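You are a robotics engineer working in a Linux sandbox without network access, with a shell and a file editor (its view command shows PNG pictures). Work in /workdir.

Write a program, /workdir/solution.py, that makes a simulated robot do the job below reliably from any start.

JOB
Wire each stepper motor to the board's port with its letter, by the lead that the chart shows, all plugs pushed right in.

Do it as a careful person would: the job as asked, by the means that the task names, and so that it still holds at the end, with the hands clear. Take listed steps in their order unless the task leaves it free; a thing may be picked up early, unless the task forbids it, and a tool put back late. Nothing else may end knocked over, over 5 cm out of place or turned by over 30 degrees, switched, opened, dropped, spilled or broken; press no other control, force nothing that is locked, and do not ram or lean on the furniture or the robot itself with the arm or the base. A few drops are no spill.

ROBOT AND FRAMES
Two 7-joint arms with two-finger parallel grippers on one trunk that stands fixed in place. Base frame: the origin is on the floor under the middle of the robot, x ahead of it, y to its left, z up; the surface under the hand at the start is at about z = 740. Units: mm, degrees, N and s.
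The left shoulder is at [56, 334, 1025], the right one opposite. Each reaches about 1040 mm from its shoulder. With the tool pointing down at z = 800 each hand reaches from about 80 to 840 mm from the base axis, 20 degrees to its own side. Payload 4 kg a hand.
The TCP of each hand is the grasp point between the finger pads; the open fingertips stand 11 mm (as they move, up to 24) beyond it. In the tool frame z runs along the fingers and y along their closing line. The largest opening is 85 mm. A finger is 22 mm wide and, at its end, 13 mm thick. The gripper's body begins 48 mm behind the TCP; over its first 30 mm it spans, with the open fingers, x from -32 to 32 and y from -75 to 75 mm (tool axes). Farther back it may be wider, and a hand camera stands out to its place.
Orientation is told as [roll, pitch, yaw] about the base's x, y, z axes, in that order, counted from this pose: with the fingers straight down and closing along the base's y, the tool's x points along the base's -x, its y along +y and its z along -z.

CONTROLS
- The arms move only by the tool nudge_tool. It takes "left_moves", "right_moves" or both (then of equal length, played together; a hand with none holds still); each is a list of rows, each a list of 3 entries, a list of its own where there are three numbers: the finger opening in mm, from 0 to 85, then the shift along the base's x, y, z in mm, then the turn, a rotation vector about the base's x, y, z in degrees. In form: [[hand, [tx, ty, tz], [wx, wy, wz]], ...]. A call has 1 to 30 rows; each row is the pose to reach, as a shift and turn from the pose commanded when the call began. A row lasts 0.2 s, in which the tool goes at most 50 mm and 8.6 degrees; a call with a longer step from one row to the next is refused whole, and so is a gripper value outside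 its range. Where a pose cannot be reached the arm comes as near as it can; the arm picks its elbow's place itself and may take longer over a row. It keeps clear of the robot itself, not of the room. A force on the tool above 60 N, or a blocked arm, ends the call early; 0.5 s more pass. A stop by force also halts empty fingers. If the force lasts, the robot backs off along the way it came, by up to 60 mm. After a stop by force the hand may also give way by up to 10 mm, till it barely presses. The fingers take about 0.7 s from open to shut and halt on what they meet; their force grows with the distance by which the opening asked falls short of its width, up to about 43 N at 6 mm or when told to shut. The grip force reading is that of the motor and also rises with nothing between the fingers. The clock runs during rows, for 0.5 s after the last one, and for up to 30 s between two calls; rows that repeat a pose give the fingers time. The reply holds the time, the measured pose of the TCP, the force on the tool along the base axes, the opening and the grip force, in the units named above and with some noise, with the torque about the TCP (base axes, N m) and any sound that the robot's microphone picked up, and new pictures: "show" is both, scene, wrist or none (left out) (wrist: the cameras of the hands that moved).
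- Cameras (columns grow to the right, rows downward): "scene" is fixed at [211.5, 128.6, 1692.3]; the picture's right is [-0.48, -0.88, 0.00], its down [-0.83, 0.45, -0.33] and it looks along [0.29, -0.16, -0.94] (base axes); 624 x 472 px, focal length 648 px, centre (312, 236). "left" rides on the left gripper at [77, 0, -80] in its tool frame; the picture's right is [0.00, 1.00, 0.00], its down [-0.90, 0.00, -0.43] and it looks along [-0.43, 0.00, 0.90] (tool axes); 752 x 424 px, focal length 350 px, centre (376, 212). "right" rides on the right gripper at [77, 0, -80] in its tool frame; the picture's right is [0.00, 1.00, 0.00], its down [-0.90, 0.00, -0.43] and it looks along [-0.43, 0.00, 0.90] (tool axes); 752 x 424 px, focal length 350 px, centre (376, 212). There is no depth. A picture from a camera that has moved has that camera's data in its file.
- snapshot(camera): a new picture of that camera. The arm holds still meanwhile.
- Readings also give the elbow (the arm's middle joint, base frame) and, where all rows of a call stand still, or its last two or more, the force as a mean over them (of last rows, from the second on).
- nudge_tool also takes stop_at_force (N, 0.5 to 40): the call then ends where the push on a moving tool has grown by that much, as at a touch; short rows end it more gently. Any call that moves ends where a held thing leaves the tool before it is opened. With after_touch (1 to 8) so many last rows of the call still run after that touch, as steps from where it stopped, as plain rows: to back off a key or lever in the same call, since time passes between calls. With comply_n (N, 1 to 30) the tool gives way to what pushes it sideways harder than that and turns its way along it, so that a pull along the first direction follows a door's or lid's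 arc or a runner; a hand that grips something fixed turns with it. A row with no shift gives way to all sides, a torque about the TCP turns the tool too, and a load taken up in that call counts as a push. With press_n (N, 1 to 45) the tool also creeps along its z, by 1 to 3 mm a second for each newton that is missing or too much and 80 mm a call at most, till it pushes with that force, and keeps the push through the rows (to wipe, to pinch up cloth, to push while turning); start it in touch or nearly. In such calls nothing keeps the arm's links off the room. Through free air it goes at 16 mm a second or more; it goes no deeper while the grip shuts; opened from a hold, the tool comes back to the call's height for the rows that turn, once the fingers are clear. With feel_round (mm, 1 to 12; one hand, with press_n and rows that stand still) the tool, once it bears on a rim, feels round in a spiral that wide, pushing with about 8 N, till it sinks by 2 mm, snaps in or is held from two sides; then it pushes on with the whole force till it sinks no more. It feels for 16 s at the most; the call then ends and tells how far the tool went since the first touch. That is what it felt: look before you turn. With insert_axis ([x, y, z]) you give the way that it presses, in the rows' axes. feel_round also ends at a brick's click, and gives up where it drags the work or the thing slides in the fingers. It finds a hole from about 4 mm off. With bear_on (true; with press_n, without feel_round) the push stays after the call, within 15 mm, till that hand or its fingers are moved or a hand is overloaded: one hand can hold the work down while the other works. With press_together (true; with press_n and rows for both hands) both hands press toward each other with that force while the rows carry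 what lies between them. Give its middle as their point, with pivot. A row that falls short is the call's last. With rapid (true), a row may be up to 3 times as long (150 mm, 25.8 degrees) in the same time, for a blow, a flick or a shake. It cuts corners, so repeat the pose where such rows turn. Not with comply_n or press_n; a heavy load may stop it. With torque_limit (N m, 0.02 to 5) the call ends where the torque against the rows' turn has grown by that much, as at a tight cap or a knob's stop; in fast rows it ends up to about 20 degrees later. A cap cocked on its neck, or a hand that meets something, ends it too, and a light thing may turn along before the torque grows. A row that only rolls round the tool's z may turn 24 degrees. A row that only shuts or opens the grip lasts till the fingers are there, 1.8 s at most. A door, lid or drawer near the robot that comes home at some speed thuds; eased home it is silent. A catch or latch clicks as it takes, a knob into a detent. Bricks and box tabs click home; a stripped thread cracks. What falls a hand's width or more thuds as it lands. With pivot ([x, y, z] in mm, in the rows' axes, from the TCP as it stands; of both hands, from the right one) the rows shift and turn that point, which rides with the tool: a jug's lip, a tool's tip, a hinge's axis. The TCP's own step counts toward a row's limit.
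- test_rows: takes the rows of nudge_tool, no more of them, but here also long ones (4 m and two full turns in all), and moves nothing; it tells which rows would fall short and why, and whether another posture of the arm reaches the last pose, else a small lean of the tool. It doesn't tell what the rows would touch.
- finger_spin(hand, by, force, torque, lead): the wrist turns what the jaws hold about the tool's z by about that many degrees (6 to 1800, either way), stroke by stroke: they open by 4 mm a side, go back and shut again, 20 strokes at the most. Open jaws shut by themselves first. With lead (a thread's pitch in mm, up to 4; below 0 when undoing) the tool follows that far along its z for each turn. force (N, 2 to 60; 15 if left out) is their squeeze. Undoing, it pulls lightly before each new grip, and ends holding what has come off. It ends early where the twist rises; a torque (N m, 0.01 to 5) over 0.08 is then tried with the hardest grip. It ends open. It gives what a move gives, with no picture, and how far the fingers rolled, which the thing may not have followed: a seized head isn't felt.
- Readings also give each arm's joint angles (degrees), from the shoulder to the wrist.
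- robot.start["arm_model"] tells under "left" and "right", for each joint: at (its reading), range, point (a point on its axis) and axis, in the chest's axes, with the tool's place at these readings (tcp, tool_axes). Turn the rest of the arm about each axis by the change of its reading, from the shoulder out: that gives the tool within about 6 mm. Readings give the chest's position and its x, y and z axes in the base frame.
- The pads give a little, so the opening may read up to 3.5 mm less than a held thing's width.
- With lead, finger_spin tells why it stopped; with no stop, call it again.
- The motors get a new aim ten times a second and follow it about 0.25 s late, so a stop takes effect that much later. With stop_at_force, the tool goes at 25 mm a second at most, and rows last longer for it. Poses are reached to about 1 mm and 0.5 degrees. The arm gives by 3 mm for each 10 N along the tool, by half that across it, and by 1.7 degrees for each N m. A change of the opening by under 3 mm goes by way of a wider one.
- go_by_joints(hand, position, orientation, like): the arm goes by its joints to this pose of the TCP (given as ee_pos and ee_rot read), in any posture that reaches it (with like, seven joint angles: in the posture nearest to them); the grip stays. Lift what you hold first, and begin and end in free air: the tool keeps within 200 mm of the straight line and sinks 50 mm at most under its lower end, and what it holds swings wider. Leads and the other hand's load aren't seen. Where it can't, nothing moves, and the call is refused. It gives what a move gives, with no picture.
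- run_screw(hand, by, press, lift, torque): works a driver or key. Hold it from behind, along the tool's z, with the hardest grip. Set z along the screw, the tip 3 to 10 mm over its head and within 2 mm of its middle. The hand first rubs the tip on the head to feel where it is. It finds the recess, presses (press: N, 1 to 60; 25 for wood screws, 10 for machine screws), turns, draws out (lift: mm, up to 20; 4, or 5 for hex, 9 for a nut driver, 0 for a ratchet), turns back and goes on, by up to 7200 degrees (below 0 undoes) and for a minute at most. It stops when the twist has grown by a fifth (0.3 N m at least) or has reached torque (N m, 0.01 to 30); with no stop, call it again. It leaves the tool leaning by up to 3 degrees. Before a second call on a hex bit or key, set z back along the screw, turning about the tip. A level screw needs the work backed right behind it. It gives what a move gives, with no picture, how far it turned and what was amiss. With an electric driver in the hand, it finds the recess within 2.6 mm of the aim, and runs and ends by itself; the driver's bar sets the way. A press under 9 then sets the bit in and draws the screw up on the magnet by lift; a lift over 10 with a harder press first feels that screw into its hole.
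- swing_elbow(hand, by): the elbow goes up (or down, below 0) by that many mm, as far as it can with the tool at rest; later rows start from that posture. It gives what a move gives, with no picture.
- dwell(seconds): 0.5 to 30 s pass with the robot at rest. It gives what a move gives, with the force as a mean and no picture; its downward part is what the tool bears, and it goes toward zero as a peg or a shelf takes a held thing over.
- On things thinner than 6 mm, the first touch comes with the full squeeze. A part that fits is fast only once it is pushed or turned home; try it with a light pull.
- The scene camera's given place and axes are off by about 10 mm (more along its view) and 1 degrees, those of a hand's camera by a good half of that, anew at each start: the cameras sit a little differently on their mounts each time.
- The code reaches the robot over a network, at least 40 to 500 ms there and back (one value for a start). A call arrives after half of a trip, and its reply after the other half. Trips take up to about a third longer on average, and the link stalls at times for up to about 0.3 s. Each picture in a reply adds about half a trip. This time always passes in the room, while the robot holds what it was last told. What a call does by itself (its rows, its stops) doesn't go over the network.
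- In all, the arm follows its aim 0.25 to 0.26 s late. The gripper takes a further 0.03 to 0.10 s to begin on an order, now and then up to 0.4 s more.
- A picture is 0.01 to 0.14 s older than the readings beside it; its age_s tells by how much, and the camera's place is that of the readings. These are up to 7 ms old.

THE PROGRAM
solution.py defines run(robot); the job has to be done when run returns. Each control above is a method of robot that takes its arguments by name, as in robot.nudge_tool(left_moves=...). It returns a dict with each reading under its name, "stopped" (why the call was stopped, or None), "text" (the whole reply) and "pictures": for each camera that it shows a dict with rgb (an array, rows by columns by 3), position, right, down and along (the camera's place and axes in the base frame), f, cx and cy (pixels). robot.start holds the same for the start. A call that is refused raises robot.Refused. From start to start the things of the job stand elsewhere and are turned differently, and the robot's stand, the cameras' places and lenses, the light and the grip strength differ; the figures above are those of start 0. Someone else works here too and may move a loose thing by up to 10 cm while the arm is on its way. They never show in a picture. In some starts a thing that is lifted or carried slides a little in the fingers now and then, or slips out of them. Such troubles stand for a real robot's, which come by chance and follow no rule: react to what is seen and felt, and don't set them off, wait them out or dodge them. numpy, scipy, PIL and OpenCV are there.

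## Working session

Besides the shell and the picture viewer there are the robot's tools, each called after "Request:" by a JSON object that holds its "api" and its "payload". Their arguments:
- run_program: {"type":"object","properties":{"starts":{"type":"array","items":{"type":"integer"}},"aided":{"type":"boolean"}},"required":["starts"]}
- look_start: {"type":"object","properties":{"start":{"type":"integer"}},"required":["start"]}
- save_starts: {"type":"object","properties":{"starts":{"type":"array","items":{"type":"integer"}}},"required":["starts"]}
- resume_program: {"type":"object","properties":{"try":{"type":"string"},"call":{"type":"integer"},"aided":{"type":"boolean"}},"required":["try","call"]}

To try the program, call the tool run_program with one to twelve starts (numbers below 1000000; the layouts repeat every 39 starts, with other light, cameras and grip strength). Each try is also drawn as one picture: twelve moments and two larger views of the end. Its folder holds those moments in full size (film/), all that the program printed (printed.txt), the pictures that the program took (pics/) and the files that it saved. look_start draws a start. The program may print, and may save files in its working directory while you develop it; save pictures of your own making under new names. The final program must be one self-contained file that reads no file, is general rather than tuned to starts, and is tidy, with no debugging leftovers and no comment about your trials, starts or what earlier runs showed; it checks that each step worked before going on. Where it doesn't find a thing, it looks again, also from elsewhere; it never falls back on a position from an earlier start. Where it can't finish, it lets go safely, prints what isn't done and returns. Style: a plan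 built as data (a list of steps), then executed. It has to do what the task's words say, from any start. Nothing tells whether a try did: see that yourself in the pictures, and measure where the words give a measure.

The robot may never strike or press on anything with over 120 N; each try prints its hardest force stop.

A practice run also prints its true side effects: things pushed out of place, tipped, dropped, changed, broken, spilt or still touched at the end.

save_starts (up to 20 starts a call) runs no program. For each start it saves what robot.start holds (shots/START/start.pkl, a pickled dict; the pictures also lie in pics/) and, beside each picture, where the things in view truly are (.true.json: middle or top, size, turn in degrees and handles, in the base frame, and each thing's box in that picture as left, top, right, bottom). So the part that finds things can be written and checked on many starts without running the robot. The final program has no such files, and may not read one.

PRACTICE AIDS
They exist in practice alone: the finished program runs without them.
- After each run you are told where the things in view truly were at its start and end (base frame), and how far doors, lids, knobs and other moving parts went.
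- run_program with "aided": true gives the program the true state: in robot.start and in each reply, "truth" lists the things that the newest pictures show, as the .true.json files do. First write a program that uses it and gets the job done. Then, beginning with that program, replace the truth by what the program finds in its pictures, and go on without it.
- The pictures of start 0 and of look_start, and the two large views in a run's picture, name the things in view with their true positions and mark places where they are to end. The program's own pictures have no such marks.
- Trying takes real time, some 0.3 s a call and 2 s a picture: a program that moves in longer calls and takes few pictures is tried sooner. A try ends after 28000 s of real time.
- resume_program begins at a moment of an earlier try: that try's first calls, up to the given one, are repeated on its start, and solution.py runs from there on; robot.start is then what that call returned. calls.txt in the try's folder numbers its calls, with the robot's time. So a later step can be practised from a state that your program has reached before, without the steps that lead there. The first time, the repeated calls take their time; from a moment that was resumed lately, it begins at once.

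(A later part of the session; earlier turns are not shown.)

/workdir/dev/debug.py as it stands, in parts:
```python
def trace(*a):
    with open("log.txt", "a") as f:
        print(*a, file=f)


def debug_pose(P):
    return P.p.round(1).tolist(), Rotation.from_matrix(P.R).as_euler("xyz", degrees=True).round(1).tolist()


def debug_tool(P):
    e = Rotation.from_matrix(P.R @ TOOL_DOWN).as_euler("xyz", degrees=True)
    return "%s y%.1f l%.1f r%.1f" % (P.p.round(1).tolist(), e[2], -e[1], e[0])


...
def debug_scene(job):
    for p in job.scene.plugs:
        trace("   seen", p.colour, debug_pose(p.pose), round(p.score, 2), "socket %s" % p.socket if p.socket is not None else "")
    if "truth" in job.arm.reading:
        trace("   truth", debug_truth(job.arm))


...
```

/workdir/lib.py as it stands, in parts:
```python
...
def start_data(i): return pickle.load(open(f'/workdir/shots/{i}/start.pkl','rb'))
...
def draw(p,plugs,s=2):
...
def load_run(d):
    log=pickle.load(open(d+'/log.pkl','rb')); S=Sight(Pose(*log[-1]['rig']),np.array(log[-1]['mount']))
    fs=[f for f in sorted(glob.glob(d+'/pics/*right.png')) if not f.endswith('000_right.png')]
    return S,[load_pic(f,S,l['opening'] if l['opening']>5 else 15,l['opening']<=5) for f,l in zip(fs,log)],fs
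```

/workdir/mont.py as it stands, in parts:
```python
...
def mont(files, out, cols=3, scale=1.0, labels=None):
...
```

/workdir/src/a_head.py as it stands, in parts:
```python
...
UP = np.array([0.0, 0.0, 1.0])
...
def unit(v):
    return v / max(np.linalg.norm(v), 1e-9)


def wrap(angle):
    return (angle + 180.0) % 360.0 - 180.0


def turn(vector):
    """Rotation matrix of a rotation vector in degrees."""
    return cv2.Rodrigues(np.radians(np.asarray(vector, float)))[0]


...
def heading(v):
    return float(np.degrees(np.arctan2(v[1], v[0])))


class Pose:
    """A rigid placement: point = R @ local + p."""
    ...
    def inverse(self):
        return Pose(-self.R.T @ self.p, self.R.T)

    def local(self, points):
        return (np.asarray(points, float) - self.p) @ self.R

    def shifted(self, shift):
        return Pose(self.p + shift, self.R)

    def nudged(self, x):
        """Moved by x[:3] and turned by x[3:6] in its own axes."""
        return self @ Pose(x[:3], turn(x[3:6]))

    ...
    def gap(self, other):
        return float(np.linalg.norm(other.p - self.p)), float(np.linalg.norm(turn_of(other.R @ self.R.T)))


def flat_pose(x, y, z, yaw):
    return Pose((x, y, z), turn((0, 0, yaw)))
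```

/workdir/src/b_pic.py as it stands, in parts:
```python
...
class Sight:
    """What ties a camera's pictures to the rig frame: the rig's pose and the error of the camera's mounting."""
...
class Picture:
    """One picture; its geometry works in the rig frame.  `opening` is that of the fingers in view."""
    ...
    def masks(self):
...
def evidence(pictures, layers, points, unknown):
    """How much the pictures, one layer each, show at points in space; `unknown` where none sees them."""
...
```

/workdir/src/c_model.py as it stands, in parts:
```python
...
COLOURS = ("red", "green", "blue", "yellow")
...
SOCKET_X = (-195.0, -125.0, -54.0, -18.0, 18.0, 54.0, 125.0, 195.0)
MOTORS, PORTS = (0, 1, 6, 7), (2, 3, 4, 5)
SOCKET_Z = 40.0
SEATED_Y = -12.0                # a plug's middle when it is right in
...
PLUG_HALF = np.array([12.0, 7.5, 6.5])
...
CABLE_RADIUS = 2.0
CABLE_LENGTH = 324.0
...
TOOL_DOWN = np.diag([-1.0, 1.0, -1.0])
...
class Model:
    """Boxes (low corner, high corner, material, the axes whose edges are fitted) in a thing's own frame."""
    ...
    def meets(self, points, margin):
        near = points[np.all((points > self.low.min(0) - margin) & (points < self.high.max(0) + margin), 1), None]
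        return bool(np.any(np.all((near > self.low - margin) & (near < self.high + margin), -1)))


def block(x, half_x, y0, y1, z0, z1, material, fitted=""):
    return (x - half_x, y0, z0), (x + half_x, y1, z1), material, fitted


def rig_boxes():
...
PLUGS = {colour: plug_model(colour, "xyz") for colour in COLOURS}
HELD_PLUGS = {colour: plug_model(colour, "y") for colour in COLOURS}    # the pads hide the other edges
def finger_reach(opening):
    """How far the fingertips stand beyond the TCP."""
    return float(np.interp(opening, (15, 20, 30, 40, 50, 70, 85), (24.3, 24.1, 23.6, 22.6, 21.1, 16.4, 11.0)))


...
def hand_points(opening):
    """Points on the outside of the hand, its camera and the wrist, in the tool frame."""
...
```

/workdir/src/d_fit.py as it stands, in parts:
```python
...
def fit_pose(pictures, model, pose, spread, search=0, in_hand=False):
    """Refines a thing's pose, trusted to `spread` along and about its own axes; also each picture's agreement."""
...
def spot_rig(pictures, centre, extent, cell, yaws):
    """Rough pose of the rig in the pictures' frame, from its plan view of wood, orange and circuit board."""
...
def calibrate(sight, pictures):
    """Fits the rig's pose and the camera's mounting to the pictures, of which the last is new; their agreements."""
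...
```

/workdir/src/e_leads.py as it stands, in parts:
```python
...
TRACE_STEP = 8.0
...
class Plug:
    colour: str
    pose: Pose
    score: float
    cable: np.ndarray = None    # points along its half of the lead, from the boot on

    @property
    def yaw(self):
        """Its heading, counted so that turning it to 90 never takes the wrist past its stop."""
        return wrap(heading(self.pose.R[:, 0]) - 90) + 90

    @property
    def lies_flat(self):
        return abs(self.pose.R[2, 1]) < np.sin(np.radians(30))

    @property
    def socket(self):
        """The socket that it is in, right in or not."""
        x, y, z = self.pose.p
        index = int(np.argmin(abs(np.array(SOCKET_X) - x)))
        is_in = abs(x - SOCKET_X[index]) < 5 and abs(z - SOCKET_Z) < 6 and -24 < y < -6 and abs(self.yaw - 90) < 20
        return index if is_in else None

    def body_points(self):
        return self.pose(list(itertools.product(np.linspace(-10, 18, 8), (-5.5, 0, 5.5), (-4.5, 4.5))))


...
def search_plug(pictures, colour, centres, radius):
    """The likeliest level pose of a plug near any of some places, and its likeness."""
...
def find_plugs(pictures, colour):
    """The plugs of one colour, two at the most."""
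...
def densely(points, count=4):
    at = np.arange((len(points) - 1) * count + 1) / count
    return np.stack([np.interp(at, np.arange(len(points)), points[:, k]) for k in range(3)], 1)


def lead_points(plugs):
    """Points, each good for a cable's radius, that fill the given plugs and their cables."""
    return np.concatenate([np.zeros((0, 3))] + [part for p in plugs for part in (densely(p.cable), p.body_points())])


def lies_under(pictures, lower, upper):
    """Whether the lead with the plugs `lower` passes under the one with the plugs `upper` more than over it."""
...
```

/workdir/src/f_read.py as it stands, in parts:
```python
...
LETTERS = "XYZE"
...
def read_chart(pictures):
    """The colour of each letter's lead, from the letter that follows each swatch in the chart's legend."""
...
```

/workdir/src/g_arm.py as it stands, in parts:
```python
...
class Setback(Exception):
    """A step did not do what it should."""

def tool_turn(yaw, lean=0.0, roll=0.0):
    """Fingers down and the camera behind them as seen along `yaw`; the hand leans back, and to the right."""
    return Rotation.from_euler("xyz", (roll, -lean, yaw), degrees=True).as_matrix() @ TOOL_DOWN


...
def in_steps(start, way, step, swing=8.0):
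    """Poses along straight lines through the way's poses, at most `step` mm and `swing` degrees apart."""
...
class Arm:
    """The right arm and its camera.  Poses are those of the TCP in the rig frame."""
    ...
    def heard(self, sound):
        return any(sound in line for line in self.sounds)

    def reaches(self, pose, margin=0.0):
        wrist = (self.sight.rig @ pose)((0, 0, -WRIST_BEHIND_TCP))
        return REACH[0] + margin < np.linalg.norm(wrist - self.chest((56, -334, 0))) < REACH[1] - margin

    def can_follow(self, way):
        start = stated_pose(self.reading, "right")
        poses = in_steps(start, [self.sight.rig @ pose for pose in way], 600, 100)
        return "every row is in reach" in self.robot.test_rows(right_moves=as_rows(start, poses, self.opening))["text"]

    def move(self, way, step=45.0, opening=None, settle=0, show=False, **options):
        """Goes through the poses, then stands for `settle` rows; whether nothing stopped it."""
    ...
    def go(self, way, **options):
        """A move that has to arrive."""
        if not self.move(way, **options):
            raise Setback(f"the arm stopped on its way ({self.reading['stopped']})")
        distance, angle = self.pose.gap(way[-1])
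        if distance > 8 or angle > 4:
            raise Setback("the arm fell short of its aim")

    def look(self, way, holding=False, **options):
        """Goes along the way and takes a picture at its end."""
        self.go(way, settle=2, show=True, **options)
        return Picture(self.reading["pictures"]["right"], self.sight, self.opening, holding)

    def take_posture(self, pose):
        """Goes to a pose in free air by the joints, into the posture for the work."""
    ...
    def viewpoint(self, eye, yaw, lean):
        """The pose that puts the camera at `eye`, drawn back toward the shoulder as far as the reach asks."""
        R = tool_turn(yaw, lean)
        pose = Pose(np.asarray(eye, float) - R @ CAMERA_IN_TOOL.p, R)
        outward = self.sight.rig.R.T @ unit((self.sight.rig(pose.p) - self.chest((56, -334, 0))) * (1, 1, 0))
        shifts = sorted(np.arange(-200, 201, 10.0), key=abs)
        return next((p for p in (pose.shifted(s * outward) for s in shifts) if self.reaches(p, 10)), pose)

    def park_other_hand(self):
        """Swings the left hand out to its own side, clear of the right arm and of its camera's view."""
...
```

```bash
cd /workdir && cat > src/h_grasp.py <<'EOF'
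# ---------------------------------------------------------------- choosing grasps and ways

CARRY_Z = 62.0
HOVER = 42.0
STAND_OFF_Y = -34.0
WRIST_YAWS = (-68, 248)
FREE_AREA = np.array([(-250, -210), (230, -75)])    # corners of where a plug is easy to take
KEEP_OUT = [((327, -135, -9), (700, 30, 22), "bench", ""), ((360, -135, -9), (700, 30, 175), "bench", "")] \
    + [((-700, 118 + 0.6 * z, -9), (700, 500, z + 45), "bench", "") for z in range(0, 270, 45)]


@dataclass
class Scene:
    """The leads as last seen."""
    pictures: list
    plugs: list

    def of(self, colour):
        return [plug for plug in self.plugs if plug.colour == colour]

    def other_end(self, plug):
        return next((other for other in self.of(plug.colour) if other is not plug), None)

    def without_loose_leads(self, but):
        wired = {c for c in COLOURS if all(plug.socket is not None for plug in self.of(c))}
        return Scene(self.pictures, [plug for plug in self.plugs if plug.colour in wired | {but}])

    @cached_property
    def fixed(self):
        """What the hand must not touch: the rig, the plugs in it, and the bench's space beside and behind it."""
        seated = [block(SOCKET_X[plug.socket], 7.5, -38, 0, 33, 47, "black") for plug in self.plugs if plug.is_home]
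        return Model([box[:3] + ("",) for box in rig_boxes()] + KEEP_OUT + seated)

    def around(self, plug, own):
        """Points of all the leads but this plug's half of one, and the given points of that."""
        points = np.r_[lead_points([other for other in self.plugs if other is not plug]), own]
        points[points[:, 2] < 5.0, 2] = CABLE_RADIUS
        return points


@dataclass
class Grasp:
    plug: Plug
    pose: Pose          # of the TCP as the fingers shut
    opening: float      # on the way down
    cost: float
    along: float = 0.0  # how far behind the plug it takes the cable; 0 for the plug itself

    @property
    def spot(self):
        return self.pose((0, 0, finger_reach(15)))

    def above(self, height):
        return self.pose.nudged((0, 0, -height, 0, 0, 0))


def pose_over(point, R, opening, floor):
    """The TCP with the tool's axis through the point and the fingertips' lowest corner at `floor`."""
    lowest = 11 * abs(R[2, 0]) + (opening / 2 + 9) * abs(R[2, 1])
    depth = (floor + lowest - point[2]) / R[2, 2]
    return Pose(point + (depth - finger_reach(15)) * R[:, 2], R)


def finger_room(pose, opening, points):
    """How far the points of leads stay outside the space that the fingers pass through."""
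    q = pose.local(points)
    q = q[q[:, 2] < finger_reach(15) + CABLE_RADIUS + 0.3]
    beside = abs(q[:, 1]) - opening / 2 - np.interp(finger_reach(15) - q[:, 2], (0, 8), (9, 13))
    return float(np.maximum(abs(q[:, 0]) - 11, beside).min(initial=50.0)) - CABLE_RADIUS


def hand_clear(scene, poses, opening):
    return not any(scene.fixed.meets(pose(hand_points(opening)), 1.5) for pose in poses)


def workable(arm, scene, grasps):
    """Those of the grasps that are in reach and keep the hand clear of the rig, the best first."""
    for grasp in sorted(grasps, key=lambda g: g.cost):
        if arm.reaches(grasp.pose) and hand_clear(scene, [grasp.pose, grasp.above(HOVER)], grasp.opening):
            yield grasp


def plug_grasps(arm, scene, plug, rolls=(0, -9, 9), backs=(3.5, 6.5), leans=(0, 8, 16, 24), turns=(0,)):
    """Grasps across a plug's body whose fingers miss the other leads."""
    others, grasps = scene.around(plug, densely(plug.cable[7:])), []
    floors = {max(low, plug.pose.p[2] - 6.0) for low in (1.0, 4.8)}
    for about, lean, roll, back, floor, opening in itertools.product(turns, leans, rolls, backs, floors, (24, 20)):
        yaw = wrap(plug.yaw + about - 90) + 90
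        pose = pose_over(plug.pose((-back, 0, 0)), tool_turn(yaw, lean, roll), opening, floor)
        depth = finger_reach(15) - pose.local(plug.pose.p)[2]
        room = finger_room(pose, opening, others)
        cost = abs(lean - 10) / 12 + abs(roll) / 4 + abs(back - 3.5) / 3 + (24 - opening) / 4 + about / 120 \
            + max(0, 2.5 - depth) / 2 + max(0, 4 - room)
        if room > 0.5 and depth > -4.0 and WRIST_YAWS[0] < yaw < WRIST_YAWS[1]:
            grasps.append(Grasp(plug, pose, opening, cost))
    return workable(arm, scene, grasps)


def cable_grasps(arm, scene, plug, rolls=(0,), leans=(0, 15, 30), farthest=160):
    """Grasps of a plug's cable where it lies low, with the fingertips on the bench."""
    others, line, grasps = scene.around(plug, plug.body_points()), densely(plug.cable, 2), []
    for k, about, lean, roll in itertools.product(range(1, len(line) - 2, 2), (0, 180), leans, rolls):
        along, yaw = k * TRACE_STEP / 2, wrap(heading(line[k - 1] - line[k + 1]) + about - 90) + 90
        pose = pose_over(line[k], tool_turn(yaw, lean, roll), 18, 0.0)
        room = finger_room(pose, 18, others)
        if line[k, 2] < 11 and along < farthest and room > 0.5 and WRIST_YAWS[0] < yaw < WRIST_YAWS[1]:
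            cost = 1.5 + along / 40 + lean / 15 + abs(yaw - 90) / 200 + about / 600 + max(0, 5 - room) / 2
            grasps.append(Grasp(plug, pose, 18, cost, along))
    return workable(arm, scene, grasps)


def held_pose(plug, grasp_pose):
    """The plug's pose in the tool frame once the pads have squared it up between them."""
    pose = grasp_pose.inverse() @ plug.pose
    ahead = unit(pose.R[:, 0] * (1, 0, 1))
    across = np.array([0, -np.sign(ahead[0]), 0])
    return Pose(pose.p * (1, 0, 1), np.stack([ahead, across, np.cross(ahead, across)], 1))


def before_socket(socket, grip, y, z=SOCKET_Z):
    """The TCP that holds the plug level and in line with a socket."""
    return flat_pose(SOCKET_X[socket], y, z, 90) @ grip.inverse()


def way_up_and_out(start, point):
    """Lifts a held point over the other leads and takes it out from the rig."""
    lifted = start.shifted((0, 0, CARRY_Z - point[2]))
    return [lifted, lifted.shifted((0, min(0, -45 - point[1]), 0))]


def way_to_socket(start, grip, socket):
    return way_up_and_out(start, start(grip.p)) + [before_socket(socket, grip, y, z) for y, z in
                                                   ((-66, CARRY_Z), (-46, 54), (STAND_OFF_Y, SOCKET_Z))]


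def grasps_for_socket(arm, scene, plug, socket):
    """The grasps from which the plug can go straight into the socket, each with the whole way."""
    if plug.roll > 30:
        return
    for grasp in plug_grasps(arm, scene, plug):
        grip = held_pose(plug, grasp.pose)
        way = [] if plug.socket == socket else way_to_socket(grasp.pose, grip, socket)
        way.append(before_socket(socket, grip, SEATED_Y + 2))
        if all(arm.reaches(pose) for pose in way) and hand_clear(scene, in_steps(way[0], way[1:3], 40, 20), 15):
            yield grasp, way


def beyond(points, area=FREE_AREA):
    return np.linalg.norm(points - np.clip(points, *area), axis=-1)


def shifts_to_free(scene, plug, grasp):
    """Level shifts of the held part of a lead that leave its plug lying free, the best first, with their costs.

    Held near by, the plug goes along with the hand; held from afar, it trails behind it.
    """
    shifts = np.array(list(itertools.product(np.arange(-160, 161, 20.0), repeat=2)))
    start, held, end = plug.pose.p[:2], grasp.spot[:2], scene.other_end(plug)
    along = grasp.along if grasp.plug is plug else CABLE_LENGTH - grasp.along
    span = start - held - shifts
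    slack = np.linalg.norm(start - held) / np.maximum(np.linalg.norm(span, axis=1, keepdims=True), 1.0)
    stiff = np.clip(1.5 - along / 80, 0, 1)
    places = start + stiff * shifts - (1 - stiff) * span * np.maximum(0, 1 - slack)
    others = np.r_[lead_points([p for p in scene.plugs if p.colour != plug.colour])[:, :2], [(0, 999)]]
    room, hand_room = (np.linalg.norm(spots[:, None] - others, axis=2).min(1) for spots in (places, held + shifts))
    costs = np.linalg.norm(shifts, axis=1) / 80 + np.maximum(0, 45 - room) / 6 + np.maximum(0, 28 - hand_room) / 15 \
        + beyond(places) / 6 + np.maximum(0, beyond(held + shifts) - 30) / 3
    if end is not None and end.socket is not None:
        anchor = np.array([SOCKET_X[end.socket], -70])
        tether = max(np.linalg.norm(held - anchor), CABLE_LENGTH - along - 85)
        costs += np.maximum(0, np.linalg.norm(held + shifts - anchor, axis=1) - tether) / 2
    elif end is not None and grasp.plug is plug:
        onward = unit(end.pose.p[:2] - held)
        pushed = end.pose.p[:2] + np.maximum(0, shifts @ onward)[:, None] * onward
        costs += np.maximum(0, beyond(pushed) - max(beyond(end.pose.p[:2]), 40)) / 6
    return [(costs[k], np.r_[shifts[k], 0]) for k in np.argsort(costs)[:12]]


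def moves_to_free(arm, scene, plug):
    """Ways to take a lead and lay it down so that this plug can be picked up: grasps, each with its way, best first."""
    options = []
    if plug.roll > 55:
        for grasp in itertools.islice(cable_grasps(arm, scene, plug, (-15, 15), (0, 12), 30), 8):
            roll, pitch, yaw = Rotation.from_matrix(grasp.pose.R @ TOOL_DOWN).as_euler("xyz", degrees=True)
            R = tool_turn(yaw, -pitch, -52 * np.sign(roll))
            options += [(grasp.cost + cost - 20, grasp, pose_over(grasp.spot * (1, 1, 0) + shift + 14 * UP, R, 18, 1.0))
                        for cost, shift in shifts_to_free(scene, plug, grasp)]
    for holder in scene.of(plug.colour):
        grasps = list(itertools.islice(cable_grasps(arm, scene, holder), 8))
        if holder.socket is None:
            wider = plug_grasps(arm, scene, holder, (0, -9, 9, -16, 16, -22, 22), (3.5, 7, -2), (0, 10, 22, 34), (0, 180))
            grasps += itertools.islice(wider, 3)
        for grasp in grasps:
            swing = turn((0, 0, np.clip(plug.yaw, -35, 215) - plug.yaw if holder is plug else 0))
            laid = Pose(grasp.spot + swing @ (grasp.pose.p - grasp.spot) + UP, swing @ grasp.pose.R)
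            options += [(grasp.cost + cost + 3 * (holder is not plug), grasp, laid.shifted(shift))
                        for cost, shift in shifts_to_free(scene, plug, grasp)[:3]]
    for cost, grasp, laid in sorted(options, key=lambda option: option[0]):
        way = way_up_and_out(grasp.pose, grasp.spot) + [laid.shifted((0, 0, CARRY_Z - 15)), laid]
        ends = way + [laid.nudged((0, 0, -50, 0, 0, 0))]
        if all(arm.reaches(pose) for pose in ends) and hand_clear(scene, in_steps(way[0], ends[1:], 40, 20), grasp.opening):
            trace("   option", round(cost, 2), round(grasp.cost, 2), grasp.plug is plug, grasp.along, debug_tool(grasp.pose), "->", debug_tool(laid))  #DBG
            yield grasp, way


EOF
python3 - <<'EOF'
def sub(f,a,b,n=1):
    s=open(f).read(); assert a in s,(f,a); open(f,'w').write(s.replace(a,b) if n==0 else s.replace(a,b,n))
e='/workdir/src/e_leads.py'
sub(e,'''    @property
    def lies_flat(self):
        return abs(self.pose.R[2, 1]) < np.sin(np.radians(30))
''','''    @property
    def roll(self):
        """0 where it lies flat, 90 where it lies on its side."""
        return float(np.degrees(np.arctan2(abs(self.pose.R[2, 1]), abs(self.pose.R[2, 2]))))
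''')
sub(e,'''    def body_points(self):''','''    @property
    def is_home(self):
        return self.socket is not None and self.pose.p[1] > SEATED_Y - 2.0

    def body_points(self):''')
EOF
cat > src/i_steps.py <<'EOF'
# ---------------------------------------------------------------- the steps

OVERVIEW = ((0, -140, 340), 90, 0)
RIG_VIEWS = (((0, -115, 250), 140, 0), ((-150, -110, 190), 90, 12), ((-50, -105, 250), 35, 0), ((140, -120, 190), 90, 15))
CHART_VIEWS = (((0, -70, 260), 90, 24), ((-70, -50, 270), 90, 22), ((70, -90, 230), 90, 30))
LEAD_VIEWS = (((-120, -205, 340), 90, -3), ((0, -275, 300), 90, 8), ((130, -205, 340), 90, -3))
SAFE_Z = 125.0


@dataclass
class Job:
    arm: Arm
    rig_pictures: list = field(default_factory=list)
    wiring: dict = field(default_factory=dict)      # socket: colour
    scene: Scene = None                             # None once anything may have been moved
    grip: Pose = None                               # of what the fingers hold, in the tool frame
    failures: Counter = field(default_factory=Counter)
    moves: Counter = field(default_factory=Counter)

    def partner(self, socket):
        return next(s for s, colour in self.wiring.items() if colour == self.wiring[socket] and s != socket)

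    def plug_for(self, socket):
        """The plug that is in a socket or is to go there: a lead's left plug goes into its left socket."""
        plugs = self.scene.of(self.wiring[socket])
        fitting = [p for p in plugs if p.socket == socket] or [p for p in plugs if p.socket is None and len(plugs) == 2]
        side = np.sign(socket - self.partner(socket))
        return max(fitting, key=lambda plug: side * plug.pose((20, 0, 0))[0], default=None)


def park_left_hand(job):
    job.arm.park_other_hand()


def find_rig(job):
    """Finds the rig roughly in the first pictures, then fits it and the camera's mounting from several sides."""
    arm, sight = job.arm, job.arm.sight
    sight.rig, sight.mount = Sight().rig, np.zeros(6)
    pictures = [Picture(arm.robot.start["pictures"][name], sight) for name in ("left", "right")]
    score, rig = spot_rig(pictures, (600, 0), 950, 8.0, np.arange(-180, 0, 3.0))
    if score < 0.25:
        raise Setback("the rig is not in view")
    sight.rig = sight.rig @ rig
    overview = arm.viewpoint(*OVERVIEW)
    arm.take_posture(overview)
    pictures = [arm.look([overview], opening=85)]
    sight.rig = sight.rig @ spot_rig(pictures, (0, 0), 330, 3.0, np.arange(-5, 5.1, 1))[1]
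    agreements = calibrate(sight, pictures)
    for view in RIG_VIEWS:
        if agreements[-1] < 0.5:
            break
        pictures.append(arm.look([arm.viewpoint(*view)]))
        agreements = calibrate(sight, pictures)
    trace("calibrated", np.round(agreements, 2), sight.rig.p.round(2), round(heading(sight.rig.R[:, 0]), 2), sight.mount.round(2))  #DBG
    if min(agreements) < 0.5:
        raise Setback("the rig's shape does not fit the pictures")
    job.rig_pictures = pictures


def read_wiring(job):
    """Reads the chart and the letters on the motors and ports: which colour goes into which socket."""
    pictures = []
    for view in CHART_VIEWS:
        pictures.append(job.arm.look([job.arm.viewpoint(*view)], opening=85))
        colours, labels = read_chart(pictures), [read(job.rig_pictures + pictures) for read in (read_motors, read_ports)]
        if colours and all(labels):
            job.wiring = {sockets[letter]: colours[letter] for letter in LETTERS for sockets in labels}
            return
    raise Setback("the chart or a label cannot be read")


def rise(arm):
    """The way straight up to where the hand passes over everything."""
    return [arm.pose.shifted((0, 0, max(0.0, SAFE_Z - arm.pose.p[2])))]


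def survey(job):
    """The leads as they lie now, seen from three places."""
    if job.scene is None:
        arm = job.arm
        views = [arm.viewpoint(*view) for view in LEAD_VIEWS][::1 if arm.pose.p[0] < 0 else -1]
        pictures = [arm.look(rise(arm) + views[:1], opening=85)] + [arm.look([view]) for view in views[1:]]
        job.scene = Scene(pictures, [plug for colour in COLOURS for plug in find_plugs(pictures, colour)])
        debug_scene(job)  #DBG
    return job.scene


def first_in_reach(job, options, skip=0):
    """The first grasp, with its way, that the arm can follow from here; after failures a later one."""
    options = list(itertools.islice(options, 8))
    for grasp, way in options[skip:] + options[:skip]:
        if job.arm.can_follow([grasp.above(HOVER + 60), grasp.pose] + way):
            return grasp, way
        trace("NOTE out of reach", debug_tool(grasp.pose))  #DBG
    raise Setback("the arm cannot reach the lead")


def look_closer(job, grasp):
    """Hovers over the grasp and sets it right by a close picture; the lead has to lie where it was seen."""
    arm, plug, scene, job.scene = job.arm, grasp.plug, job.scene, None
    picture = arm.look([grasp.above(HOVER + 60), grasp.above(HOVER)], opening=grasp.opening)
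    if grasp.along:
        across = np.arange(-4, 4.1, 0.5)[:, None] * unit(grasp.pose.R[:, 1] * (1, 1, 0))
        stretch = plug.cable[int(grasp.along / TRACE_STEP):][:4]
        shown = evidence([picture], [picture.masks[plug.colour]], across[:, None] + densely(stretch), 0.0).mean(1)
        trace("closer cable", plug.colour, shown.round(1))  #DBG
        if shown.max() < 0.3:
            raise Setback(f"the {plug.colour} lead is no longer where it lay")
        grasp.pose = grasp.pose.shifted(np.average(across, 0, shown ** 2))
        return
    level, likeness = search_plug([picture], plug.colour, plug.pose.p[None], 4.0)
    pose, agreements = fit_pose(scene.pictures + [picture], PLUGS[plug.colour], plug.pose, (2, 2, 2, 4, 4, 4))
    trace("closer", plug.colour, round(likeness, 2), np.round(level.gap(plug.pose), 1), np.round(agreements, 2), debug_pose(pose))  #DBG
    if likeness < 0.85 or agreements[-1] < 0.35:
        raise Setback(f"the {plug.colour} plug is no longer where it lay")
    if plug.roll < 10 and pose.p[2] < 8.0 and abs(pose.R[2, 0]) < 0.1:
        pose = flat_pose(*pose.p[:2], PLUG_HALF[2], heading(pose.R[:, 0]))
    grasp.pose, plug.pose = grasp.pose.shifted((pose.p - plug.pose.p) * (1, 1, 0)), pose


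def take(job, grasp, widths):
    """Looks, goes down feeling for anything in the way, and shuts the fingers on something that wide."""
    arm = job.arm
    trace("grasp", grasp.plug.colour, debug_tool(grasp.pose), grasp.opening, grasp.along, round(grasp.cost, 2))  #DBG
    look_closer(job, grasp)
    arm.go([grasp.above(24)], step=20)
    arm.move([grasp.above(-1.5 if grasp.along else 0)], step=5, stop_at_force=6)
    if arm.pose.gap(grasp.pose)[0] > 4.5:
        raise Setback("the fingers met something on the way down")
    arm.move([arm.pose], opening=0, settle=2)
    if not widths[0] < arm.width < widths[1]:
        raise Setback(f"the fingers shut to {arm.width} mm")
    job.grip = Pose((0, 0, finger_reach(15))) if grasp.along else held_pose(grasp.plug, arm.pose)


def carry(job, way, step=25.0, **options):
    """A move with something in the fingers, which has to stay there."""
    width = job.arm.width
    arrived = job.arm.move(way, step=step, **options)
    if job.arm.width < 0.6 * width - 0.5:
        job.grip = None
        raise Setback("the lead slipped out of the fingers")
    if not arrived or job.arm.pose.gap(way[-1])[0] > 8:
        raise Setback(f"the arm stopped on its way ({job.arm.reading['stopped']})")


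def check_grip(job, colour):
    """Fits the held plug in the newest picture, since it may have slid in the fingers."""
    arm = job.arm
    picture = Picture(arm.reading["pictures"]["right"], arm.sight, 15.0, True)
    pose, agreements = fit_pose([picture], HELD_PLUGS[colour], arm.pose @ job.grip, (0.7, 0.05, 0.5, 2, 2, 0.1), 12, True)
    grip = arm.pose.inverse() @ pose
    trace("in hand", debug_pose(job.grip.inverse() @ grip), np.round(agreements, 2), grip.p.round(1))  #DBG
    if agreements[0] > 0.4:
        job.grip = grip


def push_home(job):
    """Pushes the held plug into the socket before it till it snaps; where it bears on the rim, feels for the slot."""
    arm = job.arm

    def depth():
        return arm.pose(job.grip.p)[1]

    def is_in():
        return arm.heard("snap") or depth() > SEATED_Y - 1.5

    arm.sounds.clear()
    trace("lined up", debug_pose(arm.pose @ job.grip))  #DBG
    arm.move([arm.pose.shifted((0, 40, 0))], step=3, stop_at_force=22)
    trace("pushed", debug_pose(arm.pose @ job.grip), arm.sounds)  #DBG
    if not is_in():
        arm.move([arm.pose], settle=2, press_n=20, feel_round=4, insert_axis=arm.sight.rig.R[:, 1].tolist())
        trace("felt", debug_pose(arm.pose @ job.grip), arm.sounds)  #DBG
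    if not is_in():
        arm.move([arm.pose.shifted((0, STAND_OFF_Y - depth(), 0))], step=10)
        raise Setback("the plug did not go in")


def let_go(job, opening):
    """Opens the fingers a little and draws them off along their length."""
    arm, job.grip = job.arm, None
    arm.move([arm.pose], opening=opening, settle=1)
    arm.move([arm.pose.nudged((0, 0, -50, 0, 0, 0))], step=20)


def lay_free(job, socket):
    """Moves a plug that cannot be taken as it lies to where it can, flat on the bench."""
    scene, plug = survey(job), job.plug_for(socket)
    job.moves[socket] += 1
    grasp, way = first_in_reach(job, moves_to_free(job.arm, scene, plug), job.failures[socket])
    trace("move", debug_tool(way[-1]))  #DBG
    take(job, grasp, (1.0, 9.0) if grasp.along else (11.0, 21.0))
    carry(job, way[:-1] + [way[-1].shifted(12 * UP)])
    job.arm.move(way[-1:], step=5, stop_at_force=5)
    let_go(job, grasp.opening)


def connect(job, socket):
    """Picks up the socket's plug and pushes it right in."""
    arm, scene, plug = job.arm, survey(job), job.plug_for(socket)
    if plug is None:
        job.scene = None
        raise Setback(f"a {job.wiring[socket]} plug is not in view")
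    if not is_ready(arm, scene, plug, socket):
        raise Outdated
    was_in = plug.socket == socket
    grasp, _ = first_in_reach(job, grasps_for_socket(arm, scene, plug, socket))
    take(job, grasp, (13.9, 17.0))
    if not was_in:
        carry(job, way_to_socket(arm.pose, job.grip, socket), settle=2, show=True)
        check_grip(job, plug.colour)
        for y in (-28.0, -23.0):
            carry(job, [before_socket(socket, job.grip, y)], step=10)
    push_home(job)
    let_go(job, 24)


def recover(job):
    """After a setback: lays down what the fingers hold, away from the rig, and lifts the hand clear."""
    arm = job.arm
    if job.grip is not None:
        _, y, z = arm.pose(job.grip.p)
        out = arm.pose.shifted((0, min(0, -100 - y), 0))
        arm.move([out, out.shifted((0, 0, min(0, 24 - z)))], step=20)
        arm.move([arm.pose.shifted((0, 0, 7.0 - arm.pose(job.grip.p)[2]))], step=5, stop_at_force=4)
    if arm.pose.p[2] < SAFE_Z - 10:
        let_go(job, max(24, arm.opening))


def clear_hand(job):
    arm = job.arm
    arm.go(rise(arm) + [arm.viewpoint(*OVERVIEW)], opening=85)


EOF
cat >> src/h_grasp.py <<'EOF'
def is_ready(arm, scene, plug, socket):
    """Whether the plug can be taken as it lies and go straight into the socket."""
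    return plug is not None and next(grasps_for_socket(arm, scene, plug, socket), None) is not None


EOF
python3 - <<'EOF'
def sub(f,a,b,n=1):
    s=open(f).read(); assert a in s,(f,a); open(f,'w').write(s.replace(a,b) if n==0 else s.replace(a,b,n))
sub('/workdir/src/g_arm.py','''def tool_turn(''','''class Outdated(Exception):
    """The leads no longer lie as the plan took them to."""


def tool_turn(''')
EOF
cat > src/j_plan.py <<'EOF'
# ---------------------------------------------------------------- the plan

MOST_FAILURES = 6
MOST_MOVES = 6


@dataclass
class Step:
    action: object
    arguments: tuple = ()


def open_sockets(job):
    return [socket for socket in job.wiring if not any(plug.is_home and plug.socket == socket
                                                       for plug in survey(job).of(job.wiring[socket]))]


def wiring_plan(job):
    """The steps that are left, from the leads as they lie.

    A lead that lies on others or near the rig goes early, and one that only others are in the way of goes late.
    Its port's plug goes first only where that does not shove the lead off the work area.
    """
    arm, scene, left = job.arm, survey(job), open_sockets(job)
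    sockets = [s for s in left if job.failures[s] < MOST_FAILURES and job.moves[s] < MOST_MOVES]
    colours = {job.wiring[socket] for socket in sockets}
    ready = {s for s in sockets if is_ready(arm, scene, job.plug_for(s), s)}

    def turn_in_lead(socket):
        far_end = SOCKET_X[socket] + 275 * np.sign(job.partner(socket) - socket)
        shoves = job.partner(socket) in left and abs(far_end) > 300
        return (job.failures[socket] + job.moves[socket]) // 3, shoves, socket not in ready, socket not in MOTORS

    def turn_of_lead(colour):
        mine = sorted((s for s in sockets if job.wiring[s] == colour), key=turn_in_lead)
        waits = mine[0] not in ready and is_ready(arm, scene.without_loose_leads(colour), job.plug_for(mine[0]), mine[0])
        covers = sum(lies_under(scene.pictures, scene.of(colour), scene.of(other)) for other in colours - {colour})
        distance = -max([plug.pose.p[1] for plug in scene.of(colour)], default=-300)
        return turn_in_lead(mine[0])[0], waits, len(mine), distance > 60, covers, distance

    turns = {colour: turn_of_lead(colour) for colour in colours}
    trace("turns", {c: np.round(t).astype(int).tolist() for c, t in turns.items()}, ready)  #DBG
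    sockets.sort(key=lambda s: (turns[job.wiring[s]], job.wiring[s], turn_in_lead(s)))
    plan = [Step(connect, (socket,)) for socket in sockets]
    if sockets and sockets[0] not in ready and job.plug_for(sockets[0]) is not None:
        plan.insert(0, Step(lay_free, (sockets[0],)))
    return plan


def execute(job, plan):
    """Carries out the steps in their order, up to the first that fails; whether all worked."""
    for step in plan:
        trace("STEP", step.action.__name__, step.arguments)  #DBG
        try:
            step.action(job, *step.arguments)
        except Outdated:
            return False
        except (Setback, job.arm.robot.Refused) as setback:
            print(f"{step.action.__name__}{list(step.arguments) or ''}: {setback}")
            trace("SETBACK", setback)  #DBG
            job.failures.update(step.arguments)
            recover(job)
            return False
    return True


def run(robot):
    job = Job(Arm(robot))
    if not execute(job, [Step(park_left_hand), Step(find_rig), Step(read_wiring)]):
        return
    for _ in range(24):
        plan = wiring_plan(job)
        if not plan:
            break
        execute(job, plan)
    print("left:", open_sockets(job), dict(job.moves))
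    execute(job, [Step(clear_hand)])
EOF
cat > t4.py <<'EOF'
from lib import *
import sys
class FakeRobot:
    def __init__(s): s.start=start_data(0)
W={0:'blue',1:'red',2:'red',3:'green',4:'blue',5:'yellow',6:'yellow',7:'green'}
def job_at(d,k):
  S,P,fs=load_run(d)
  arm=Arm(FakeRobot()); arm.sight=S; job=Job(arm)
  V=P[k:k+3]
  job.scene=Scene(V,[p for c in COLOURS for p in find_plugs(V,c)]); job.wiring=W
  return job
if __name__=='__main__':
  job=job_at(sys.argv[1],int(sys.argv[2])); arm=job.arm; t=time.time()
  print([(s.action.__name__,s.arguments) for s in wiring_plan(job)],time.time()-t)
  for s in open_sockets(job):
      p=job.plug_for(s); g=next(grasps_for_socket(arm,job.scene,p,s),None); t=time.time()
      print(s,p.colour,debug_pose(p.pose),g and (debug_tool(g[0].pose),g[0].opening,round(g[0].cost,2)))
      if not g: list(itertools.islice(moves_to_free(arm,job.scene,p),4)); print(time.time()-t)
  from mont import mont
  mont([draw(p,job.scene.plugs) for p in job.scene.pictures[1:2]],'v/a.png',1,1)
EOF
python3 t4.py runs/008_start18 6; python3 t4.py runs/009_start0 12
```

```text
turns {'blue': [0, 0, 2, 1, 0, 84], 'red': [0, 0, 2, 1, 0, 143], 'green': [0, 0, 2, 1, 1, 144], 'yellow': [0, 0, 2, 1, 1, 90]} {0, 1, 2, 3}
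[('connect', (0,)), ('connect', (4,)), ('connect', (1,)), ('connect', (2,)), ('connect', (6,)), ('connect', (5,)), ('connect', (3,)), ('connect', (7,))] 0.20254111289978027
0 blue ([-176.2, -84.2, 6.9], [-2.5, -0.9, 161.1]) ('[-170.2, -86.3, 26.6] y161.1 l8.0 r0.0', 24, 0.17)
1 red ([-273.9, -143.2, 6.3], [-2.5, -1.7, 177.5]) ('[-267.5, -143.5, 26.6] y177.5 l8.0 r0.0', 24, 0.17)
2 red ([81.2, -218.0, 7.0], [0.6, 1.3, -21.5]) ('[75.4, -215.7, 26.6] y-21.5 l8.0 r0.0', 24, 0.17)
3 green ([-106.1, -143.7, 7.2], [-2.6, -2.3, 179.2]) ('[-102.6, -143.8, 29.1] y179.2 l-0.0 r0.0', 24, np.float64(0.87))
4 blue ([179.1, -152.4, 10.5], [1.5, -0.4, 2.5]) None
   option 7.1 6.39 True 0.0 [171.6, -159.9, 35.1] y2.5 l10.0 r16.0 -> [131.6, -199.9, 36.1] y2.5 l10.0 r16.0
   option 7.14 6.39 True 0.0 [171.6, -159.9, 35.1] y2.5 l10.0 r16.0 -> [171.6, -99.9, 36.1] y2.5 l10.0 r16.0
   option 7.18 6.39 True 0.0 [171.6, -159.9, 35.1] y2.5 l10.0 r16.0 -> [191.6, -99.9, 36.1] y2.5 l10.0 r16.0
   option 7.28 6.57 True 0.0 [171.5, -160.0, 35.4] y2.5 l10.0 r16.0 -> [131.5, -200.0, 36.4] y2.5 l10.0 r16.0
0.556532621383667
5 yellow ([-81.4, -89.6, 8.4], [85.5, 0.1, 161.4]) None
   option -15.82 2.38 True 20.0 [-43.1, -105.3, 28.1] y166.4 l-0.0 r-15.0 -> [-116.8, -199.1, 30.1] y166.4 l-0.0 r52.0
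   option -15.67 2.38 True 20.0 [-43.1, -105.3, 28.1] y166.4 l-0.0 r-15.0 -> [-136.8, -199.1, 30.1] y166.4 l-0.0 r52.0
   option -15.62 2.58 True 28.0 [-35.3, -107.2, 28.1] y166.4 l-0.0 r-15.0 -> [-109.0, -201.0, 30.1] y166.4 l-0.0 r52.0
   option -15.5 2.38 True 20.0 [-43.1, -105.3, 28.1] y166.4 l-0.0 r-15.0 -> [-156.8, -199.1, 30.1] y166.4 l-0.0 r52.0
0.6377978324890137
6 yellow ([275.4, -167.4, 8.5], [93.2, -1.9, -3.0]) None
   option 7.57 0.0 False 0.0 [-74.8, -91.8, 28.2] y161.4 l10.0 r0.0 -> [-134.8, -231.8, 29.2] y161.4 l10.0 r0.0
   option 7.61 0.0 False 0.0 [-74.8, -91.8, 28.2] y161.4 l10.0 r0.0 -> [-134.8, -211.8, 29.2] y161.4 l10.0 r0.0
   option 7.81 0.0 False 0.0 [-74.8, -91.8, 28.2] y161.4 l10.0 r0.0 -> [-234.8, -231.8, 29.2] y161.4 l10.0 r0.0
   option 8.06 7.16 True 0.0 [271.5, -174.5, 33.9] y-3.0 l-0.0 r16.0 -> [211.5, -214.5, 34.9] y-3.0 l-0.0 r16.0
0.41526150703430176
7 green ([259.6, -146.1, 6.6], [-0.6, -1.0, -0.8]) None
   option 9.27 0.87 False 0.0 [-102.6, -143.8, 29.1] y179.2 l-0.0 r0.0 -> [-122.6, -63.8, 30.1] y179.2 l-0.0 r0.0
   option 10.27 1.87 False 0.0 [-102.6, -143.8, 29.1] y179.2 l-0.0 r0.0 -> [-122.6, -63.8, 30.1] y179.2 l-0.0 r0.0
   option 10.48 2.04 False 0.0 [-99.1, -143.8, 29.1] y179.2 l-0.0 r0.0 -> [-119.1, -63.8, 30.1] y179.2 l-0.0 r0.0
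   option 10.85 10.14 True 0.0 [251.4, -138.1, 32.1] y-0.8 l22.0 r-16.0 -> [211.4, -98.1, 33.1] y-0.8 l22.0 r-16.0
0.33051514625549316
turns {'green': [0, 0, 2, 1, 0, 138], 'yellow': [0, 1, 2, 1, 0, 134], 'red': [0, 1, 1, 0, 0, 12], 'blue': [0, 0, 2, 0, 0, 52]} {0, 4, 5, 7}
[('connect', (0,)), ('connect', (4,)), ('connect', (7,)), ('connect', (3,)), ('connect', (2,)), ('connect', (6,)), ('connect', (5,))] 0.23528194427490234
0 blue ([-195.8, -51.6, 7.4], [-2.8, -0.3, 176.7]) ('[-185.4, -52.2, 31.2] y176.7 l16.0 r0.0', 24, np.float64(2.48))
2 red ([162.1, -150.6, 6.5], [-1.0, -0.4, 0.1]) None
   option 9.89 8.91 True 0.0 [158.6, -142.9, 33.4] y0.1 l-0.0 r-16.0 -> [118.6, -102.9, 34.4] y0.1 l-0.0 r-16.0
   option 9.99 8.91 True 0.0 [158.6, -142.9, 33.4] y0.1 l-0.0 r-16.0 -> [98.6, -102.9, 34.4] y0.1 l-0.0 r-16.0
   option 10.2 8.85 True 0.0 [158.6, -140.6, 31.4] y0.1 l-0.0 r-22.0 -> [78.6, -200.6, 32.4] y0.1 l-0.0 r-22.0
   option 10.27 8.91 True 0.0 [158.6, -142.9, 33.4] y0.1 l-0.0 r-16.0 -> [78.6, -202.9, 34.4] y0.1 l-0.0 r-16.0
0.16570758819580078
3 green ([-80.1, -137.5, 6.8], [-1.0, 0.6, 169.2]) None
   option 7.93 0.0 False 0.0 [272.1, -202.2, 27.2] y-9.4 l10.0 r-0.0 -> [252.1, -202.2, 28.2] y-9.4 l10.0 r-0.0
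   option 8.04 0.0 False 0.0 [272.1, -202.2, 27.2] y-9.4 l10.0 r-0.0 -> [252.1, -222.2, 28.2] y-9.4 l10.0 r-0.0
   option 8.04 0.0 False 0.0 [272.1, -202.2, 27.2] y-9.4 l10.0 r-0.0 -> [252.1, -182.2, 28.2] y-9.4 l10.0 r-0.0
   option 8.77 0.83 False 0.0 [275.6, -202.8, 25.6] y-9.4 l-0.0 r0.0 -> [255.6, -202.8, 26.6] y-9.4 l-0.0 r0.0
0.32663631439208984
4 blue ([169.0, -69.0, 6.6], [2.3, -0.5, -2.4]) ('[162.7, -68.7, 26.6] y-2.4 l8.0 r0.0', 24, 0.17)
5 yellow ([-201.4, -133.7, 7.1], [-2.9, -0.3, -178.1]) ('[-195.2, -133.5, 26.7] y-178.1 l8.0 r0.0', 24, 0.17)
6 yellow ([157.6, -173.8, 6.7], [3.4, -0.3, -18.6]) None
   option 8.24 0.0 False 0.0 [-194.4, -133.4, 27.0] y-178.1 l10.0 r0.0 -> [-194.4, -133.4, 28.0] y-178.1 l10.0 r0.0
   option 8.48 0.0 False 0.0 [-194.4, -133.4, 27.0] y-178.1 l10.0 r0.0 -> [-194.4, -113.4, 28.0] y-178.1 l10.0 r0.0
   option 8.49 0.0 False 0.0 [-194.4, -133.4, 27.0] y-178.1 l10.0 r0.0 -> [-174.4, -133.4, 28.0] y-178.1 l10.0 r0.0
   option 9.08 0.83 False 0.0 [-197.9, -133.6, 25.4] y-178.1 l-0.0 r0.0 -> [-197.9, -133.6, 26.4] y-178.1 l-0.0 r0.0
0.3989713191986084
7 green ([279.1, -203.4, 7.3], [1.0, -1.4, -9.4]) ('[272.9, -202.3, 26.9] y-9.4 l8.0 r0.0', 24, 0.17)
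```

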